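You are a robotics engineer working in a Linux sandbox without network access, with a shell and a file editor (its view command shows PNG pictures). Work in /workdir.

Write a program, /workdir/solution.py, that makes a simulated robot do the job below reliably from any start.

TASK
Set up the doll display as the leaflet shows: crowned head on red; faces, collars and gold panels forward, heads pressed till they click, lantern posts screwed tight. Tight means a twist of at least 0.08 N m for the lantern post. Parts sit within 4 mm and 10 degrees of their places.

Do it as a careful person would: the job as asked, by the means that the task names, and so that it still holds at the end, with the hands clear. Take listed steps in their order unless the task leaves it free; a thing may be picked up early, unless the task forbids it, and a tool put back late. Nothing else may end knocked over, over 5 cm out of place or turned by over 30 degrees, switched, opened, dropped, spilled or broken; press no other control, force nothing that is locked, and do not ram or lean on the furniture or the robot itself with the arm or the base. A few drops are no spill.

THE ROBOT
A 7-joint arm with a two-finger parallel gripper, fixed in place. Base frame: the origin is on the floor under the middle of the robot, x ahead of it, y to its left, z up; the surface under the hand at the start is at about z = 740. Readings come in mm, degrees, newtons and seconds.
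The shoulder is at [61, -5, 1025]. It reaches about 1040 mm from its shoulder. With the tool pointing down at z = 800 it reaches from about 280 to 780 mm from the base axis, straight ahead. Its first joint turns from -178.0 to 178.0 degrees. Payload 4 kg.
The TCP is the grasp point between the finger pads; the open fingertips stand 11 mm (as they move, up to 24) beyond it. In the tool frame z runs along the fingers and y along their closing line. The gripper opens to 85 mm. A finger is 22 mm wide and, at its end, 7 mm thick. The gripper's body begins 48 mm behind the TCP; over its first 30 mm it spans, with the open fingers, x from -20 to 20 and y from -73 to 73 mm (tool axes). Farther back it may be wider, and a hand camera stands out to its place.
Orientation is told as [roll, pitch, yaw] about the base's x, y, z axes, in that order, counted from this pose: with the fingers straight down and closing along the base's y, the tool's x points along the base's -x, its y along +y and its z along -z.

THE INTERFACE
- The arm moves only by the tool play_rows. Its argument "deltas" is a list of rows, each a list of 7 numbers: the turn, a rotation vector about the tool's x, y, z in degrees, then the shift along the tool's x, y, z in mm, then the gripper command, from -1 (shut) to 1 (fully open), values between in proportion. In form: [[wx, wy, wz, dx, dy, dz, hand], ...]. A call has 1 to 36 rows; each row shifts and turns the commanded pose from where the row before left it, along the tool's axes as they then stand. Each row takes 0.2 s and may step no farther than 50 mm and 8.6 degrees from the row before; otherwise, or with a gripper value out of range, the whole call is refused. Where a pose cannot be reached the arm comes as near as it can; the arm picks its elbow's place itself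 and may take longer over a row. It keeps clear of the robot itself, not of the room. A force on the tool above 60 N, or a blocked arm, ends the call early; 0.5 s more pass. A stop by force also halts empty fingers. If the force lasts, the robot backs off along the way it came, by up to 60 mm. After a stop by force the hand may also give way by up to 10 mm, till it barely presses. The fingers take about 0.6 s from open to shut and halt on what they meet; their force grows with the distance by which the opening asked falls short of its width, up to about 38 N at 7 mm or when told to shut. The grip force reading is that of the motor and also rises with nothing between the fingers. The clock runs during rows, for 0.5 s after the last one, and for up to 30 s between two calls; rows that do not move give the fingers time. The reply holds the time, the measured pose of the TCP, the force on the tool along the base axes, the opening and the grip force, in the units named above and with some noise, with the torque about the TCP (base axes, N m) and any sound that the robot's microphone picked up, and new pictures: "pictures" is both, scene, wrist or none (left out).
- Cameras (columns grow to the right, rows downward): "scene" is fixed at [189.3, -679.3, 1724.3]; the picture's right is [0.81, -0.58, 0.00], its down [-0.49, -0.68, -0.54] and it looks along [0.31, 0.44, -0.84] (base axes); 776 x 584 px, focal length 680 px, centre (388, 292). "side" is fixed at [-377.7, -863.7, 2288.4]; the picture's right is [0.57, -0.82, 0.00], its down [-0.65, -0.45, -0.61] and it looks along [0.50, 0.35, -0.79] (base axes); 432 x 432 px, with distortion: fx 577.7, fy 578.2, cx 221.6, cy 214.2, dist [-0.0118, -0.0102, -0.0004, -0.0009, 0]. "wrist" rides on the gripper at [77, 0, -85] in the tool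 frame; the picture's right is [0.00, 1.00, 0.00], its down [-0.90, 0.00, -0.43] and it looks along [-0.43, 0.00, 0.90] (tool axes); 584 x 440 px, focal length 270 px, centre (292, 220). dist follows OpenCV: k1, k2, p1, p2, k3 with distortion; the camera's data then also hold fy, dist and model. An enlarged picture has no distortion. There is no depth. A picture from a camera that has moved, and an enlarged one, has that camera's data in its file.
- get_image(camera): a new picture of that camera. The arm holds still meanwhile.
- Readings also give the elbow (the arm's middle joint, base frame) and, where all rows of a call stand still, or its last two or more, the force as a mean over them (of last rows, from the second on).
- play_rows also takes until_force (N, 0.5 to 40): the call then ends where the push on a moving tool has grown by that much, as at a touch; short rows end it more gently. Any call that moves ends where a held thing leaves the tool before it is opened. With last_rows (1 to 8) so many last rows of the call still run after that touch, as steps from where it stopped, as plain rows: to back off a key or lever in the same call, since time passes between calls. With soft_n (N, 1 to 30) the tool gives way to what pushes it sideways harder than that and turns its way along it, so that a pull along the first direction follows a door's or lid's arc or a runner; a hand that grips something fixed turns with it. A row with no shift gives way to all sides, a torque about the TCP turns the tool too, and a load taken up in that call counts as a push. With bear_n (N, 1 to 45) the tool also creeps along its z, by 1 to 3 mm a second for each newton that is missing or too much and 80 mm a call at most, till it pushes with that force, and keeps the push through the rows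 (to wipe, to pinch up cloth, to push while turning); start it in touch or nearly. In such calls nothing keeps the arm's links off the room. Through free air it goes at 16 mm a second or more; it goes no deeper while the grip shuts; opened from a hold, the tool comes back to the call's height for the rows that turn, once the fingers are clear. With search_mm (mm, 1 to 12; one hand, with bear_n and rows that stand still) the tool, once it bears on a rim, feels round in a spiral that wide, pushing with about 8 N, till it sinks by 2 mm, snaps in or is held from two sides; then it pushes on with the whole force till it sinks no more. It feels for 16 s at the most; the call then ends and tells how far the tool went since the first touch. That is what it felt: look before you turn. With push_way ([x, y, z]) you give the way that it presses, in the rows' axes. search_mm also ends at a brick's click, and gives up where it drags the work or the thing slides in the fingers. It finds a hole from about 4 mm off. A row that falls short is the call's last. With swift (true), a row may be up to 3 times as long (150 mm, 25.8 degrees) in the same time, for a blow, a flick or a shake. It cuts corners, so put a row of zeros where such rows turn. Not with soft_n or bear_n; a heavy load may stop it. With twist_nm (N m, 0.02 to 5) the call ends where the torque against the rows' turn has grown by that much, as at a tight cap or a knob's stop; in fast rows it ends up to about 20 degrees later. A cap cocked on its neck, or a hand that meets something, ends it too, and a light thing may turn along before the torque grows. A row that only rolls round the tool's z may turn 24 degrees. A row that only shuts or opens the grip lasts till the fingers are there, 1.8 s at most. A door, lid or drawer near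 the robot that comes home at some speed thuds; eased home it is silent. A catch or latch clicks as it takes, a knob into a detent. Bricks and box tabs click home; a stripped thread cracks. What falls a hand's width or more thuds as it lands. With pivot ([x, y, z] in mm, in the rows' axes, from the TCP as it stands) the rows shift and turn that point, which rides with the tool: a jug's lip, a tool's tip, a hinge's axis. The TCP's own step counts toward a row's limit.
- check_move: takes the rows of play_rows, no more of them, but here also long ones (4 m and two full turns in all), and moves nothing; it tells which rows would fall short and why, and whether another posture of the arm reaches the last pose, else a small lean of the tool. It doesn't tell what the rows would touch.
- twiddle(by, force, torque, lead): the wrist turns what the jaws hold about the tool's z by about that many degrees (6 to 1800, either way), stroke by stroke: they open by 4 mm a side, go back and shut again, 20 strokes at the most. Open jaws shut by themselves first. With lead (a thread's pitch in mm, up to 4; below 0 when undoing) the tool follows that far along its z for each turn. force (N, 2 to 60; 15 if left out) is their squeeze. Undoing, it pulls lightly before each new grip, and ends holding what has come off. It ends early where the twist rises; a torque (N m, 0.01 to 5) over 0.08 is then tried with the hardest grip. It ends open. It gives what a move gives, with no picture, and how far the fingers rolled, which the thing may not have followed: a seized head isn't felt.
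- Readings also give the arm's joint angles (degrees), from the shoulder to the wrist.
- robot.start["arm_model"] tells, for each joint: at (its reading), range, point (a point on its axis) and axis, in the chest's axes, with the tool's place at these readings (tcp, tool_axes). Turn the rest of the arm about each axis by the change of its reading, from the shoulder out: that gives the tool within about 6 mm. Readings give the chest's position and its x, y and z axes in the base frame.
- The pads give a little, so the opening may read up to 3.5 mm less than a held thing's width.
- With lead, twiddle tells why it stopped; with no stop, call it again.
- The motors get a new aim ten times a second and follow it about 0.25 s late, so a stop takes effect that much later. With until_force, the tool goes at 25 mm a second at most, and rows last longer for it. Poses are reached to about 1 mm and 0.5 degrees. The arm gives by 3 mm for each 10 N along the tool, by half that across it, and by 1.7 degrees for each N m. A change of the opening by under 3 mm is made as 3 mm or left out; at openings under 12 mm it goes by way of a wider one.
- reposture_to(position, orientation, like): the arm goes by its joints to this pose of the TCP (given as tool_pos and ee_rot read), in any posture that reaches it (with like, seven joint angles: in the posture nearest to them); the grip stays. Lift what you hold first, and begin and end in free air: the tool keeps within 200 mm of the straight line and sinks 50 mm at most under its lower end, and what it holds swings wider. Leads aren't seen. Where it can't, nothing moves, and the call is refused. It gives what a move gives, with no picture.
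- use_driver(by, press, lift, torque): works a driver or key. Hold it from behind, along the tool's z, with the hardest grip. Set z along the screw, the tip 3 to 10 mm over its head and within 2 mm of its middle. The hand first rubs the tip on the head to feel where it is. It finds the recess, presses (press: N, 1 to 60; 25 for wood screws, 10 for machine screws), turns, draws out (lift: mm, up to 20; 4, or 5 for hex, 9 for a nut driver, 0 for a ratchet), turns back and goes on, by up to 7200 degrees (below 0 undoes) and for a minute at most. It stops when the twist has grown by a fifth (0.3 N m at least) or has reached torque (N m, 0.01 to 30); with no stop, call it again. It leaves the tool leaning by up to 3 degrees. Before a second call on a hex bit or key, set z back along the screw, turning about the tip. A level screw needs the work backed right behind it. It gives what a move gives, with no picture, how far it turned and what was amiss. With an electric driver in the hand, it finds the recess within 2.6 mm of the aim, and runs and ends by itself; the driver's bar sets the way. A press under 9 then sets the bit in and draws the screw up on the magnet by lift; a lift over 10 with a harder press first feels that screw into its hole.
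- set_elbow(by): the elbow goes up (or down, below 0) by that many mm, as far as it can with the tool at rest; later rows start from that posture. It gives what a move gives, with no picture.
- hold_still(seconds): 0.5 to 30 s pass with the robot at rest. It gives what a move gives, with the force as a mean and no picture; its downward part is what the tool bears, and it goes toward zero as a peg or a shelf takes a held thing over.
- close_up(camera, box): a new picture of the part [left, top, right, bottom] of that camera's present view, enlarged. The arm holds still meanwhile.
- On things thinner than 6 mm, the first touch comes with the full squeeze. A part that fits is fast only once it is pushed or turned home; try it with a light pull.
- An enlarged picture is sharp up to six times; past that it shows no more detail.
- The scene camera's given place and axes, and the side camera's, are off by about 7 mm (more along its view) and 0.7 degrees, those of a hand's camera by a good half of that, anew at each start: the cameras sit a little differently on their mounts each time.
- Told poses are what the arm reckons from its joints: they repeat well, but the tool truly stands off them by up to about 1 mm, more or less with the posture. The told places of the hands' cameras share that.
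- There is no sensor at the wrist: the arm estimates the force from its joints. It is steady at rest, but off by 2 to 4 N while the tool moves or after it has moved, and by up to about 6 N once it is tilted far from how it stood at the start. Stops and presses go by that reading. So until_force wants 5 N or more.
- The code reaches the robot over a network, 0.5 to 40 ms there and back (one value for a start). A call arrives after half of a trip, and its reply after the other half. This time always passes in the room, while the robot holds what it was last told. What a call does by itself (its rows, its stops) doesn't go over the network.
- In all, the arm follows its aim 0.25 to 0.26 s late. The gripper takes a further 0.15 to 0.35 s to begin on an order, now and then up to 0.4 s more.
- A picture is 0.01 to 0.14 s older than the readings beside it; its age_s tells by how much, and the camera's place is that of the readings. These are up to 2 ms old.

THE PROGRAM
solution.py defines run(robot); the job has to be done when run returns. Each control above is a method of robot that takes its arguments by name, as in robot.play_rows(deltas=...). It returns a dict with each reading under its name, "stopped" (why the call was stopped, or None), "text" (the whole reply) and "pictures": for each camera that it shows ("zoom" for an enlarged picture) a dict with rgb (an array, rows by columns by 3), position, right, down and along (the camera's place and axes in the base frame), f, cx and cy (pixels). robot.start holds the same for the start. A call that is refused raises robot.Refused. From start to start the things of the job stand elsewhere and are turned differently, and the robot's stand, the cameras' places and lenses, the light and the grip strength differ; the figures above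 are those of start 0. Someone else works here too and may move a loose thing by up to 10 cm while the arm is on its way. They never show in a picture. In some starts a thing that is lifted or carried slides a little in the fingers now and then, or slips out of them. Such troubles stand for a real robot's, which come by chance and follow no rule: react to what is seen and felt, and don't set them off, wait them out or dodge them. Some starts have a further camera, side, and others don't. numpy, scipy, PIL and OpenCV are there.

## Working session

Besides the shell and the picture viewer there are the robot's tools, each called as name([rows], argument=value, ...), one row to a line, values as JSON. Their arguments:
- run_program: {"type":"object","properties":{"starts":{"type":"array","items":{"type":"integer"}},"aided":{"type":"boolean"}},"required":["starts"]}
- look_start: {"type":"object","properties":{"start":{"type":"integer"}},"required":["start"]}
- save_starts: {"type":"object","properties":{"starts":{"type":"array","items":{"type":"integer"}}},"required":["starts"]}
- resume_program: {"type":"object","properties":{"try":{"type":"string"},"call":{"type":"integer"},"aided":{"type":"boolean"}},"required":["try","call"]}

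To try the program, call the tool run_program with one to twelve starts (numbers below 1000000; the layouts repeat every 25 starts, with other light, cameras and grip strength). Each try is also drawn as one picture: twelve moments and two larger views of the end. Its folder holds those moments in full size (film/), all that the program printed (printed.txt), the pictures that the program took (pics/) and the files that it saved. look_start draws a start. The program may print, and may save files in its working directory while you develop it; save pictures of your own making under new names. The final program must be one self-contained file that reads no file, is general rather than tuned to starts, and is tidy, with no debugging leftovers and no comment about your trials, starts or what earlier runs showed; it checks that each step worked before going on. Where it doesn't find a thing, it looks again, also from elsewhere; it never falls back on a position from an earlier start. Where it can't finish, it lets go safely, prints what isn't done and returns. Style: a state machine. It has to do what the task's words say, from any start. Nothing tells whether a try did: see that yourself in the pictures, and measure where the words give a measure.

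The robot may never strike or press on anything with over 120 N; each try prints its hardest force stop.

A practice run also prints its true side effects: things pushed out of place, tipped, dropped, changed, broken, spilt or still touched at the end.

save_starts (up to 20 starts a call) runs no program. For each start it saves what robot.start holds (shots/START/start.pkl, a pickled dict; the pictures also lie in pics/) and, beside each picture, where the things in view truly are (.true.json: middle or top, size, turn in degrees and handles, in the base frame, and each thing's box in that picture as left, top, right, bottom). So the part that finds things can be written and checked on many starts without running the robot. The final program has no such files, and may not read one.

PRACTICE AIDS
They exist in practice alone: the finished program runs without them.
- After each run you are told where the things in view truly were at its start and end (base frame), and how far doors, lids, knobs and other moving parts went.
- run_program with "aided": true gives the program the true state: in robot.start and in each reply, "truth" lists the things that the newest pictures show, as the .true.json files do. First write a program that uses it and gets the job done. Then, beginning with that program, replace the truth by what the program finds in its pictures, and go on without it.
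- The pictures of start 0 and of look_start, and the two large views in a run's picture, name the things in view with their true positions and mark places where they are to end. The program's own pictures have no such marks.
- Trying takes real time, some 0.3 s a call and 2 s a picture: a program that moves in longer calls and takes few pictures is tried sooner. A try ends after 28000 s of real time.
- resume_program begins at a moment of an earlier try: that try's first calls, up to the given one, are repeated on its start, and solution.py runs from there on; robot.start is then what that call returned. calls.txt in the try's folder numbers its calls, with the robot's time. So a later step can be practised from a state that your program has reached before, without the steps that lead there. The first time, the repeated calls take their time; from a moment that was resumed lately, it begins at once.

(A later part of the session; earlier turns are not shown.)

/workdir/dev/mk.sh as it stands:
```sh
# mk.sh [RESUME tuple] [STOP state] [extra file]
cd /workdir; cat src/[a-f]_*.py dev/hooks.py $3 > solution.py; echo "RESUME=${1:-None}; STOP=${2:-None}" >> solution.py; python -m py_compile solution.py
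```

run_program(starts=[382,390,396,401,407,415,421,434,442,448], aided=true)

```text
start 382: the program ran to its end; ended at 202 s after 130 calls; force stops 0; side effects: none; picture: runs/035_start382/film.png
truly, at the start (base frame, mm): doll plinth middle [645.0, 107.0, 768.0], turned -17.0 degrees; screen panel middle [591.0, 338.0, 806.0], turned -96.0 degrees; screen panel middle [641.0, 332.0, 806.0], turned -96.0 degrees; screen panel middle [690.0, 327.0, 806.0], turned -96.0 degrees; rush mat middle [435.0, 346.0, 747.0], turned 16.0 degrees; blue doll body middle [582.0, 501.0, 761.0], turned -59.0 degrees; tree tub middle [545.0, -374.0, 753.0], turned -61.0 degrees; green toy tree middle [647.0, -319.0, 775.0], turned 115.0 degrees; lantern globe middle [732.0, -325.0, 757.0], turned 14.0 degrees; rush mat middle [467.0, 472.0, 747.0], turned 70.0 degrees; red doll body middle [407.0, 218.0, 761.0], turned -15.0 degrees; tree tub middle [422.0, -338.0, 753.0], turned -125.0 degrees; pink toy tree middle [428.0, -110.0, 775.0], turned 153.0 degrees; lantern globe middle [421.0, -211.0, 757.0], turned 178.0 degrees; capped doll head middle [730.0, -244.0, 754.0], turned 91.0 degrees; lantern post middle [517.0, -221.0, 752.0], turned -127.0 degrees
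truly, at the end (base frame, mm): doll plinth middle [645.0, 107.0, 768.0], turned -17.0 degrees; screen panel middle [578.0, 187.0, 826.0], turned 3.0 degrees; screen panel middle [666.0, 176.0, 826.0], turned -17.0 degrees; screen panel middle [744.0, 132.0, 827.0], turned -37.0 degrees; rush mat middle [435.0, 346.0, 747.0], turned 16.0 degrees; blue doll body middle [582.0, 501.0, 761.0], turned -59.0 degrees; tree tub middle [545.0, -374.0, 753.0], turned -61.0 degrees; green toy tree middle [647.0, -319.0, 775.0], turned 115.0 degrees; lantern globe middle [732.0, -325.0, 757.0], turned 14.0 degrees; rush mat middle [467.0, 472.0, 747.0], turned 70.0 degrees; red doll body middle [407.0, 218.0, 761.0], turned -15.0 degrees; tree tub middle [422.0, -338.0, 753.0], turned -125.0 degrees; pink toy tree middle [428.0, -110.0, 775.0], turned 153.0 degrees; lantern globe middle [421.0, -211.0, 757.0], turned 178.0 degrees; capped doll head middle [730.0, -244.0, 754.0], turned 91.0 degrees; lantern post middle [517.0, -221.0, 752.0], turned -127.0 degrees
screen panel: it slipped out of the fingers
The display is set up.

start 390: the program ran to its end; ended at 574 s after 356 calls; force stops 0; side effects: none; picture: runs/035_start390/film.png
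truly, at the start (base frame, mm): doll plinth middle [719.0, -21.0, 768.0], turned -156.0 degrees; screen panel middle [663.0, 203.0, 806.0], turned -72.0 degrees; screen panel middle [710.0, 219.0, 806.0], turned -72.0 degrees; screen panel middle [757.0, 235.0, 806.0], turned -72.0 degrees; rush mat middle [420.0, -155.0, 747.0], turned 9.0 degrees; blue doll body middle [423.0, 131.0, 761.0], turned 46.0 degrees; tree tub middle [652.0, -458.0, 753.0], turned 71.0 degrees; green toy tree middle [504.0, -222.0, 775.0], turned 38.0 degrees; lantern globe middle [498.0, 27.0, 757.0], turned 93.0 degrees; rush mat middle [525.0, 385.0, 747.0], turned 17.0 degrees; red doll body middle [480.0, 232.0, 761.0], turned 77.0 degrees; tree tub middle [447.0, -429.0, 753.0], turned -176.0 degrees; pink toy tree middle [648.0, -214.0, 775.0], turned 45.0 degrees; lantern globe middle [414.0, -30.0, 757.0], turned 134.0 degrees; capped doll head middle [335.0, -326.0, 754.0], turned -140.0 degrees; lantern post middle [524.0, -423.0, 752.0], turned 71.0 degrees
truly, at the end (base frame, mm): doll plinth middle [719.0, -21.0, 768.0], turned -156.0 degrees; screen panel middle [661.0, -108.0, 826.0], turned 4.0 degrees; screen panel middle [748.0, -87.0, 826.0], turned 24.0 degrees; screen panel middle [823.0, -36.0, 826.0], turned 44.0 degrees; rush mat middle [418.0, -158.0, 747.0], turned 8.0 degrees; blue doll body middle [423.0, 131.0, 761.0], turned 46.0 degrees; tree tub middle [652.0, -458.0, 753.0], turned 71.0 degrees; green toy tree middle [504.0, -222.0, 775.0], turned 38.0 degrees; lantern globe middle [498.0, 27.0, 757.0], turned 93.0 degrees; rush mat middle [526.0, 385.0, 747.0], turned 18.0 degrees; red doll body middle [480.0, 232.0, 761.0], turned 77.0 degrees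; tree tub middle [447.0, -429.0, 753.0], turned -176.0 degrees; pink toy tree middle [648.0, -214.0, 775.0], turned 45.0 degrees; lantern globe middle [403.0, -18.0, 757.0], turned 135.0 degrees; capped doll head middle [335.0, -326.0, 754.0], turned -140.0 degrees; lantern post middle [524.0, -423.0, 752.0], turned 71.0 degrees
screen panel: it slipped out of the fingers
screen panel: it slipped out of the fingers
screen panel: it did not go into its place
screen panel: there is no room to lean it
screen panel: there is no room to lean it
the lantern globe has been moved
screen panel: it slipped out of the fingers
the screen panel has been moved
The display is set up.

start 396: the program ran to its end; ended at 518 s after 332 calls; force stops 0; side effects: none; picture: runs/035_start396/film.png
truly, at the start (base frame, mm): doll plinth middle [764.0, 40.0, 768.0], turned -156.0 degrees; screen panel middle [519.0, 271.0, 806.0], turned -76.0 degrees; screen panel middle [567.0, 283.0, 806.0], turned -76.0 degrees; screen panel middle [616.0, 295.0, 806.0], turned -76.0 degrees; rush mat middle [741.0, 242.0, 747.0], turned 135.0 degrees; blue doll body middle [403.0, 291.0, 761.0], turned -11.0 degrees; tree tub middle [543.0, 113.0, 753.0], turned -83.0 degrees; green toy tree middle [746.0, -168.0, 775.0], turned 25.0 degrees; lantern globe middle [526.0, -33.0, 757.0], turned -60.0 degrees; rush mat middle [478.0, 419.0, 747.0], turned -61.0 degrees; red doll body middle [426.0, 110.0, 761.0], turned 160.0 degrees; tree tub middle [534.0, -111.0, 753.0], turned 4.0 degrees; pink toy tree middle [602.0, -166.0, 775.0], turned -60.0 degrees; lantern globe middle [427.0, -26.0, 757.0], turned -32.0 degrees; capped doll head middle [484.0, -184.0,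 754.0], turned -47.0 degrees; lantern post middle [532.0, -281.0, 752.0], turned 30.0 degrees
truly, at the end (base frame, mm): doll plinth middle [764.0, 40.0, 768.0], turned -156.0 degrees; screen panel middle [705.0, -46.0, 826.0], turned -177.0 degrees; screen panel middle [792.0, -26.0, 826.0], turned -156.0 degrees; screen panel middle [867.0, 24.0, 826.0], turned 44.0 degrees; rush mat middle [742.0, 243.0, 747.0], turned 135.0 degrees; blue doll body middle [403.0, 291.0, 761.0], turned -11.0 degrees; tree tub middle [543.0, 113.0, 753.0], turned -83.0 degrees; green toy tree middle [746.0, -168.0, 775.0], turned 25.0 degrees; lantern globe middle [526.0, -33.0, 757.0], turned -60.0 degrees; rush mat middle [478.0, 419.0, 747.0], turned -61.0 degrees; red doll body middle [426.0, 110.0, 761.0], turned 160.0 degrees; tree tub middle [534.0, -111.0, 753.0], turned 4.0 degrees; pink toy tree middle [602.0, -166.0, 775.0], turned -60.0 degrees; lantern globe middle [427.0, -26.0, 757.0], turned -32.0 degrees; capped doll head middle [484.0, -184.0, 754.0], turned -47.0 degrees; lantern post middle [505.0, -224.0, 752.0], turned -67.0 degrees
screen panel: it slipped out of the fingers
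screen panel: it slipped out of the fingers
screen panel: it slipped out of the fingers
the lantern post has been moved
the screen panel has been moved
The display is set up.

start 401: the program ran to its end; ended at 578 s after 368 calls; force stops 0; side effects: none; picture: runs/035_start401/film.png
truly, at the start (base frame, mm): doll plinth middle [582.0, 120.0, 768.0], turned -89.0 degrees; screen panel middle [660.0, 386.0, 806.0], turned -106.0 degrees; screen panel middle [708.0, 373.0, 806.0], turned -106.0 degrees; screen panel middle [756.0, 359.0, 806.0], turned -106.0 degrees; rush mat middle [518.0, 449.0, 747.0], turned -138.0 degrees; blue doll body middle [469.0, 357.0, 761.0], turned -150.0 degrees; tree tub middle [442.0, 119.0, 753.0], turned 95.0 degrees; green toy tree middle [464.0, -340.0, 775.0], turned 54.0 degrees; lantern globe middle [362.0, -47.0, 757.0], turned 1.0 degrees; rush mat middle [383.0, 254.0, 747.0], turned 30.0 degrees; red doll body middle [350.0, 355.0, 761.0], turned -130.0 degrees; tree tub middle [434.0, -178.0, 753.0], turned -170.0 degrees; pink toy tree middle [640.0, -247.0, 775.0], turned 126.0 degrees; lantern globe middle [439.0, -113.0, 757.0], turned 149.0 degrees; capped doll head middle [726.0, 119.0, 754.0], turned 80.0 degrees; lantern post middle [555.0, -293.0, 752.0], turned -80.0 degrees
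truly, at the end (base frame, mm): doll plinth middle [582.0, 120.0, 768.0], turned -89.0 degrees; screen panel middle [660.0, 386.0, 806.0], turned -106.0 degrees; screen panel middle [708.0, 373.0, 806.0], turned -106.0 degrees; screen panel middle [756.0, 359.0, 806.0], turned -106.0 degrees; rush mat middle [589.0, 162.0, 771.0], turned -89.0 degrees; blue doll body middle [589.0, 161.0, 799.0], turned -89.0 degrees; tree tub middle [431.0, 120.0, 753.0], turned 99.0 degrees; green toy tree middle [464.0, -340.0, 775.0], turned 54.0 degrees; lantern globe middle [362.0, -47.0, 757.0], turned 1.0 degrees; rush mat middle [590.0, 78.0, 771.0], turned 90.0 degrees; red doll body middle [590.0, 78.0, 799.0], turned -88.0 degrees; tree tub middle [434.0, -178.0, 753.0], turned -170.0 degrees; pink toy tree middle [640.0, -247.0, 775.0], turned 126.0 degrees; lantern globe middle [439.0, -113.0, 757.0], turned 149.0 degrees; capped doll head middle [589.0, 162.0, 840.0], turned -89.0 degrees; lantern post middle [555.0, -293.0, 752.0], turned -80.0 degrees
mat: the fingers did not close on it as they should
blue body: it slipped out of the fingers
red body: it slipped out of the fingers
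crowned head: it slipped out of the fingers
The display is set up.

start 407: the program ran to its end; ended at 605 s after 395 calls; force stops 0; side effects: none; picture: runs/035_start407/film.png
truly, at the start (base frame, mm): doll plinth middle [645.0, 107.0, 768.0], turned -17.0 degrees; screen panel middle [591.0, 338.0, 806.0], turned -96.0 degrees; screen panel middle [641.0, 332.0, 806.0], turned -96.0 degrees; screen panel middle [690.0, 327.0, 806.0], turned -96.0 degrees; rush mat middle [435.0, 346.0, 747.0], turned 16.0 degrees; blue doll body middle [582.0, 501.0, 761.0], turned -59.0 degrees; tree tub middle [545.0, -374.0, 753.0], turned -61.0 degrees; green toy tree middle [647.0, -319.0, 775.0], turned 115.0 degrees; lantern globe middle [732.0, -325.0, 757.0], turned 14.0 degrees; rush mat middle [467.0, 472.0, 747.0], turned 70.0 degrees; red doll body middle [407.0, 218.0, 761.0], turned -15.0 degrees; tree tub middle [422.0, -338.0, 753.0], turned -125.0 degrees; pink toy tree middle [428.0, -110.0, 775.0], turned 153.0 degrees; lantern globe middle [421.0, -211.0, 757.0], turned 178.0 degrees; capped doll head middle [730.0, -244.0, 754.0], turned 91.0 degrees; lantern post middle [517.0, -221.0, 752.0], turned -127.0 degrees
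truly, at the end (base frame, mm): doll plinth middle [645.0, 107.0, 768.0], turned -17.0 degrees; screen panel middle [591.0, 338.0, 806.0], turned -96.0 degrees; screen panel middle [641.0, 332.0, 806.0], turned -96.0 degrees; screen panel middle [690.0, 327.0, 806.0], turned -96.0 degrees; rush mat middle [688.0, 102.0, 771.0], turned -17.0 degrees; blue doll body middle [608.0, 127.0, 799.0], turned -17.0 degrees; tree tub middle [545.0, -374.0, 753.0], turned -61.0 degrees; green toy tree middle [647.0, -319.0, 775.0], turned 115.0 degrees; lantern globe middle [732.0, -325.0, 757.0], turned 14.0 degrees; rush mat middle [608.0, 128.0, 771.0], turned -17.0 degrees; red doll body middle [688.0, 102.0, 799.0], turned -23.0 degrees; tree tub middle [422.0, -338.0, 753.0], turned -125.0 degrees; pink toy tree middle [428.0, -110.0, 775.0], turned 153.0 degrees; lantern globe middle [421.0, -211.0, 757.0], turned 178.0 degrees; capped doll head middle [608.0, 127.0, 840.0], turned -17.0 degrees; lantern post middle [517.0, -221.0, 752.0], turned -127.0 degrees
blue body: it slipped out of the fingers
blue body: it slipped out of the fingers
capped head: it slipped out of the fingers
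crowned head: it slipped out of the fingers
the lantern post has been moved
The display is set up.

start 415: the program ran to its end; ended at 450 s after 279 calls; force stops 0; side effects: none; picture: runs/035_start415/film.png
truly, at the start (base frame, mm): doll plinth middle [719.0, -21.0, 768.0], turned -156.0 degrees; screen panel middle [663.0, 203.0, 806.0], turned -72.0 degrees; screen panel middle [710.0, 219.0, 806.0], turned -72.0 degrees; screen panel middle [757.0, 235.0, 806.0], turned -72.0 degrees; rush mat middle [420.0, -155.0, 747.0], turned 9.0 degrees; blue doll body middle [423.0, 131.0, 761.0], turned 46.0 degrees; tree tub middle [652.0, -458.0, 753.0], turned 71.0 degrees; green toy tree middle [504.0, -222.0, 775.0], turned 38.0 degrees; lantern globe middle [498.0, 27.0, 757.0], turned 93.0 degrees; rush mat middle [525.0, 385.0, 747.0], turned 17.0 degrees; red doll body middle [480.0, 232.0, 761.0], turned 77.0 degrees; tree tub middle [447.0, -429.0, 753.0], turned -176.0 degrees; pink toy tree middle [648.0, -214.0, 775.0], turned 45.0 degrees; lantern globe middle [414.0, -30.0, 757.0], turned 134.0 degrees; capped doll head middle [335.0, -326.0, 754.0], turned -140.0 degrees; lantern post middle [524.0, -423.0, 752.0], turned 71.0 degrees
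truly, at the end (base frame, mm): doll plinth middle [719.0, -21.0, 768.0], turned -156.0 degrees; screen panel middle [663.0, 203.0, 806.0], turned -72.0 degrees; screen panel middle [710.0, 219.0, 806.0], turned -72.0 degrees; screen panel middle [757.0, 235.0, 806.0], turned -72.0 degrees; rush mat middle [684.0, -44.0, 771.0], turned 24.0 degrees; blue doll body middle [761.0, -11.0, 799.0], turned -156.0 degrees; tree tub middle [652.0, -458.0, 753.0], turned 71.0 degrees; green toy tree middle [504.0, -222.0, 775.0], turned 38.0 degrees; lantern globe middle [498.0, 27.0, 757.0], turned 93.0 degrees; rush mat middle [761.0, -11.0, 771.0], turned 24.0 degrees; red doll body middle [684.0, -45.0, 799.0], turned -158.0 degrees; tree tub middle [447.0, -429.0, 753.0], turned -176.0 degrees; pink toy tree middle [648.0, -214.0, 775.0], turned 45.0 degrees; lantern globe middle [414.0, -30.0, 757.0], turned 134.0 degrees; capped doll head middle [761.0, -11.0, 840.0], turned -151.0 degrees; lantern post middle [524.0, -423.0, 752.0], turned 71.0 degrees
blue body: it slipped out of the fingers
capped head: it slipped out of the fingers
capped head: it slipped out of the fingers
The display is set up.

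start 421: the program ran to its end; ended at 988 s after 754 calls; force stops 0; side effects: hd head1 on the floor; picture: runs/035_start421/film.png
truly, at the start (base frame, mm): doll plinth middle [764.0, 40.0, 768.0], turned -156.0 degrees; screen panel middle [519.0, 271.0, 806.0], turned -76.0 degrees; screen panel middle [567.0, 283.0, 806.0], turned -76.0 degrees; screen panel middle [616.0, 295.0, 806.0], turned -76.0 degrees; rush mat middle [741.0, 242.0, 747.0], turned 135.0 degrees; blue doll body middle [403.0, 291.0, 761.0], turned -11.0 degrees; tree tub middle [543.0, 113.0, 753.0], turned -83.0 degrees; green toy tree middle [746.0, -168.0, 775.0], turned 25.0 degrees; lantern globe middle [526.0, -33.0, 757.0], turned -60.0 degrees; rush mat middle [478.0, 419.0, 747.0], turned -61.0 degrees; red doll body middle [426.0, 110.0, 761.0], turned 160.0 degrees; tree tub middle [534.0, -111.0, 753.0], turned 4.0 degrees; pink toy tree middle [602.0, -166.0, 775.0], turned -60.0 degrees; lantern globe middle [427.0, -26.0, 757.0], turned -32.0 degrees; capped doll head middle [484.0, -184.0, 754.0], turned -47.0 degrees; lantern post middle [532.0, -281.0, 752.0], turned 30.0 degrees
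truly, at the end (base frame, mm): doll plinth middle [764.0, 40.0, 768.0], turned -156.0 degrees; screen panel middle [519.0, 271.0, 806.0], turned -76.0 degrees; screen panel middle [567.0, 283.0, 806.0], turned -76.0 degrees; screen panel middle [616.0, 295.0, 806.0], turned -76.0 degrees; rush mat middle [805.0, 50.0, 771.0], turned -157.0 degrees; blue doll body middle [805.0, 49.0, 799.0], turned -157.0 degrees; tree tub middle [543.0, 113.0, 753.0], turned -83.0 degrees; green toy tree middle [746.0, -168.0, 775.0], turned 25.0 degrees; lantern globe middle [526.0, -33.0, 757.0], turned -60.0 degrees; rush mat middle [728.0, 16.0, 771.0], turned -157.0 degrees; red doll body middle [729.0, 16.0, 799.0], turned -156.0 degrees; tree tub middle [535.0, -111.0, 753.0], turned 4.0 degrees; pink toy tree middle [602.0, -166.0, 775.0], turned -60.0 degrees; lantern globe middle [427.0, -26.0, 757.0], turned -32.0 degrees; capped doll head middle [123.0, -193.0, 59.0], turned 168.0 degrees; lantern post middle [532.0, -281.0, 752.0], turned 30.0 degrees
blue body: it slipped out of the fingers
red body: it slipped out of the fingers
capped head: it slipped out of the fingers
capped head: it or the plinth was not found
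capped head: it or the plinth was not found
capped head: it or the plinth was not found
capped head: it or the plinth was not found
capped head: it or the plinth was not found
capped head: it or the plinth was not found
capped head: it or the plinth was not found
capped head: it or the plinth was not found
capped head: it or the plinth was not found
Not done: capped head, crowned head

start 434: the program ran to its end; ended at 455 s after 336 calls; force stops 0; side effects: none; picture: runs/035_start434/film.png
truly, at the start (base frame, mm): doll plinth middle [549.0, 46.0, 768.0], turned -7.0 degrees; screen panel middle [680.0, 279.0, 806.0], turned -96.0 degrees; screen panel middle [730.0, 274.0, 806.0], turned -96.0 degrees; screen panel middle [780.0, 268.0, 806.0], turned -96.0 degrees; rush mat middle [492.0, 270.0, 747.0], turned -49.0 degrees; blue doll body middle [522.0, 421.0, 761.0], turned -154.0 degrees; tree tub middle [744.0, -104.0, 753.0], turned -7.0 degrees; green toy tree middle [759.0, 143.0, 775.0], turned 108.0 degrees; lantern globe middle [395.0, -293.0, 757.0], turned -134.0 degrees; rush mat middle [678.0, 402.0, 747.0], turned 143.0 degrees; red doll body middle [403.0, 228.0, 761.0], turned -97.0 degrees; tree tub middle [538.0, -108.0, 753.0], turned 102.0 degrees; pink toy tree middle [658.0, -284.0, 775.0], turned 47.0 degrees; lantern globe middle [423.0, -123.0, 757.0], turned 36.0 degrees; capped doll head middle [632.0, -350.0, 754.0], turned 175.0 degrees; lantern post middle [739.0, -293.0, 752.0], turned 44.0 degrees
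truly, at the end (base frame, mm): doll plinth middle [549.0, 46.0, 768.0], turned -7.0 degrees; screen panel middle [680.0, 279.0, 806.0], turned -96.0 degrees; screen panel middle [730.0, 274.0, 806.0], turned -96.0 degrees; screen panel middle [780.0, 268.0, 806.0], turned -96.0 degrees; rush mat middle [492.0, 270.0, 747.0], turned -49.0 degrees; blue doll body middle [522.0, 421.0, 761.0], turned -154.0 degrees; tree tub middle [460.0, -4.0, 777.0], turned 15.0 degrees; green toy tree middle [460.0, -4.0, 809.0], turned 55.0 degrees; lantern globe middle [395.0, -293.0, 757.0], turned -134.0 degrees; rush mat middle [678.0, 402.0, 747.0], turned 143.0 degrees; red doll body middle [403.0, 228.0, 761.0], turned -97.0 degrees; tree tub middle [623.0, -23.0, 777.0], turned -104.0 degrees; pink toy tree middle [623.0, -23.0, 809.0], turned -140.0 degrees; lantern globe middle [423.0, -123.0, 757.0], turned 36.0 degrees; capped doll head middle [632.0, -350.0, 754.0], turned 175.0 degrees; lantern post middle [739.0, -293.0, 752.0], turned 44.0 degrees
tub: it slipped out of the fingers
tub: it slipped out of the fingers
green tree: it slipped out of the fingers
the mat has been moved
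pink tree: it slipped out of the fingers
The display is set up.

start 442: the program ran to its end; ended at 463 s after 310 calls; force stops 0; side effects: none; picture: runs/035_start442/film.png
truly, at the start (base frame, mm): doll plinth middle [618.0, 72.0, 768.0], turned -95.0 degrees; screen panel middle [575.0, 328.0, 806.0], turned -97.0 degrees; screen panel middle [625.0, 322.0, 806.0], turned -97.0 degrees; screen panel middle [674.0, 316.0, 806.0], turned -97.0 degrees; rush mat middle [422.0, 482.0, 747.0], turned 137.0 degrees; blue doll body middle [415.0, 241.0, 761.0], turned 108.0 degrees; tree tub middle [437.0, -307.0, 753.0], turned -132.0 degrees; green toy tree middle [675.0, -323.0, 775.0], turned -118.0 degrees; lantern globe middle [475.0, -395.0, 757.0], turned -140.0 degrees; rush mat middle [841.0, 117.0, 747.0], turned -101.0 degrees; red doll body middle [423.0, 4.0, 761.0], turned 19.0 degrees; tree tub middle [511.0, -137.0, 753.0], turned -78.0 degrees; pink toy tree middle [412.0, -68.0, 775.0], turned 177.0 degrees; lantern globe middle [495.0, -220.0, 757.0], turned -100.0 degrees; capped doll head middle [538.0, -303.0, 754.0], turned -143.0 degrees; lantern post middle [414.0, -170.0, 752.0], turned -124.0 degrees
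truly, at the end (base frame, mm): doll plinth middle [618.0, 72.0, 768.0], turned -95.0 degrees; screen panel middle [575.0, 328.0, 806.0], turned -97.0 degrees; screen panel middle [625.0, 322.0, 806.0], turned -97.0 degrees; screen panel middle [674.0, 316.0, 806.0], turned -97.0 degrees; rush mat middle [422.0, 482.0, 747.0], turned 137.0 degrees; blue doll body middle [415.0, 241.0, 761.0], turned 108.0 degrees; tree tub middle [565.0, 159.0, 777.0], turned 95.0 degrees; green toy tree middle [565.0, 159.0, 809.0], turned 70.0 degrees; lantern globe middle [475.0, -395.0, 757.0], turned -140.0 degrees; rush mat middle [841.0, 117.0, 747.0], turned -101.0 degrees; red doll body middle [423.0, 4.0, 761.0], turned 19.0 degrees; tree tub middle [552.0, -5.0, 777.0], turned 21.0 degrees; pink toy tree middle [552.0, -5.0, 809.0], turned -171.0 degrees; lantern globe middle [495.0, -220.0, 757.0], turned -100.0 degrees; capped doll head middle [538.0, -303.0, 754.0], turned -143.0 degrees; lantern post middle [414.0, -170.0, 752.0], turned -124.0 degrees
tub: it slipped out of the fingers
tub: it slipped out of the fingers
green tree: it slipped out of the fingers
green tree: it slipped out of the fingers
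The display is set up.

start 448: the program ran to its end; ended at 763 s after 588 calls; force stops 0; side effects: hd tub1 on the floor; picture: runs/035_start448/film.png
truly, at the start (base frame, mm): doll plinth middle [598.0, 62.0, 768.0], turned -91.0 degrees; screen panel middle [673.0, 302.0, 806.0], turned -77.0 degrees; screen panel middle [722.0, 313.0, 806.0], turned -77.0 degrees; screen panel middle [770.0, 324.0, 806.0], turned -77.0 degrees; rush mat middle [537.0, 303.0, 747.0], turned -125.0 degrees; blue doll body middle [511.0, 531.0, 761.0], turned 109.0 degrees; tree tub middle [485.0, -246.0, 753.0], turned -89.0 degrees; green toy tree middle [458.0, 46.0, 775.0], turned -176.0 degrees; lantern globe middle [379.0, 24.0, 757.0], turned -44.0 degrees; rush mat middle [418.0, 137.0, 747.0], turned 153.0 degrees; red doll body middle [566.0, 416.0, 761.0], turned 101.0 degrees; tree tub middle [432.0, -133.0, 753.0], turned 7.0 degrees; pink toy tree middle [764.0, -38.0, 775.0], turned -18.0 degrees; lantern globe middle [550.0, -314.0, 757.0], turned 150.0 degrees; capped doll head middle [725.0, -264.0, 754.0], turned 50.0 degrees; lantern post middle [395.0, -244.0, 751.0], turned 142.0 degrees
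truly, at the end (base frame, mm): doll plinth middle [598.0, 62.0, 768.0], turned -91.0 degrees; screen panel middle [673.0, 302.0, 806.0], turned -77.0 degrees; screen panel middle [722.0, 313.0, 806.0], turned -77.0 degrees; screen panel middle [770.0, 324.0, 806.0], turned -77.0 degrees; rush mat middle [537.0, 303.0, 747.0], turned -125.0 degrees; blue doll body middle [511.0, 531.0, 761.0], turned 109.0 degrees; tree tub middle [539.0, 145.0, 777.0], turned 18.0 degrees; green toy tree middle [458.0, 46.0, 775.0], turned -176.0 degrees; lantern globe middle [379.0, 24.0, 757.0], turned -44.0 degrees; rush mat middle [418.0, 137.0, 747.0], turned 153.0 degrees; red doll body middle [566.0, 416.0, 761.0], turned 101.0 degrees; tree tub middle [541.0, 442.0, 15.0], turned 20.0 degrees; pink toy tree middle [764.0, -38.0, 775.0], turned -18.0 degrees; lantern globe middle [550.0, -314.0, 757.0], turned 150.0 degrees; capped doll head middle [725.0, -264.0, 754.0], turned 50.0 degrees; lantern post middle [395.0, -244.0, 751.0], turned 142.0 degrees
tub: it slipped out of the fingers
tub: it slipped out of the fingers
tub: it or the plinth was not found
tub: it or the plinth was not found
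tub: it or the plinth was not found
tub: it or the plinth was not found
tub: it or the plinth was not found
tub: it or the plinth was not found
tub: it or the plinth was not found
tub: it or the plinth was not found
tub: it or the plinth was not found
Not done: tub, green tree, pink tree
```

```bash
cd /workdir; mkdir -p tmp/src_035; cp src/* tmp/src_035/ 2>/dev/null; bash dev/mk.sh; tail -3 solution.py
```

```text
    try: b.run()
    finally: log('end real %.0f cpu %.0f' % (time.time() - DEV['t0'], time.process_time())); pickle.dump((world(b), b.table), open('v/end.pkl', 'wb'))
RESUME=None; STOP=None
```

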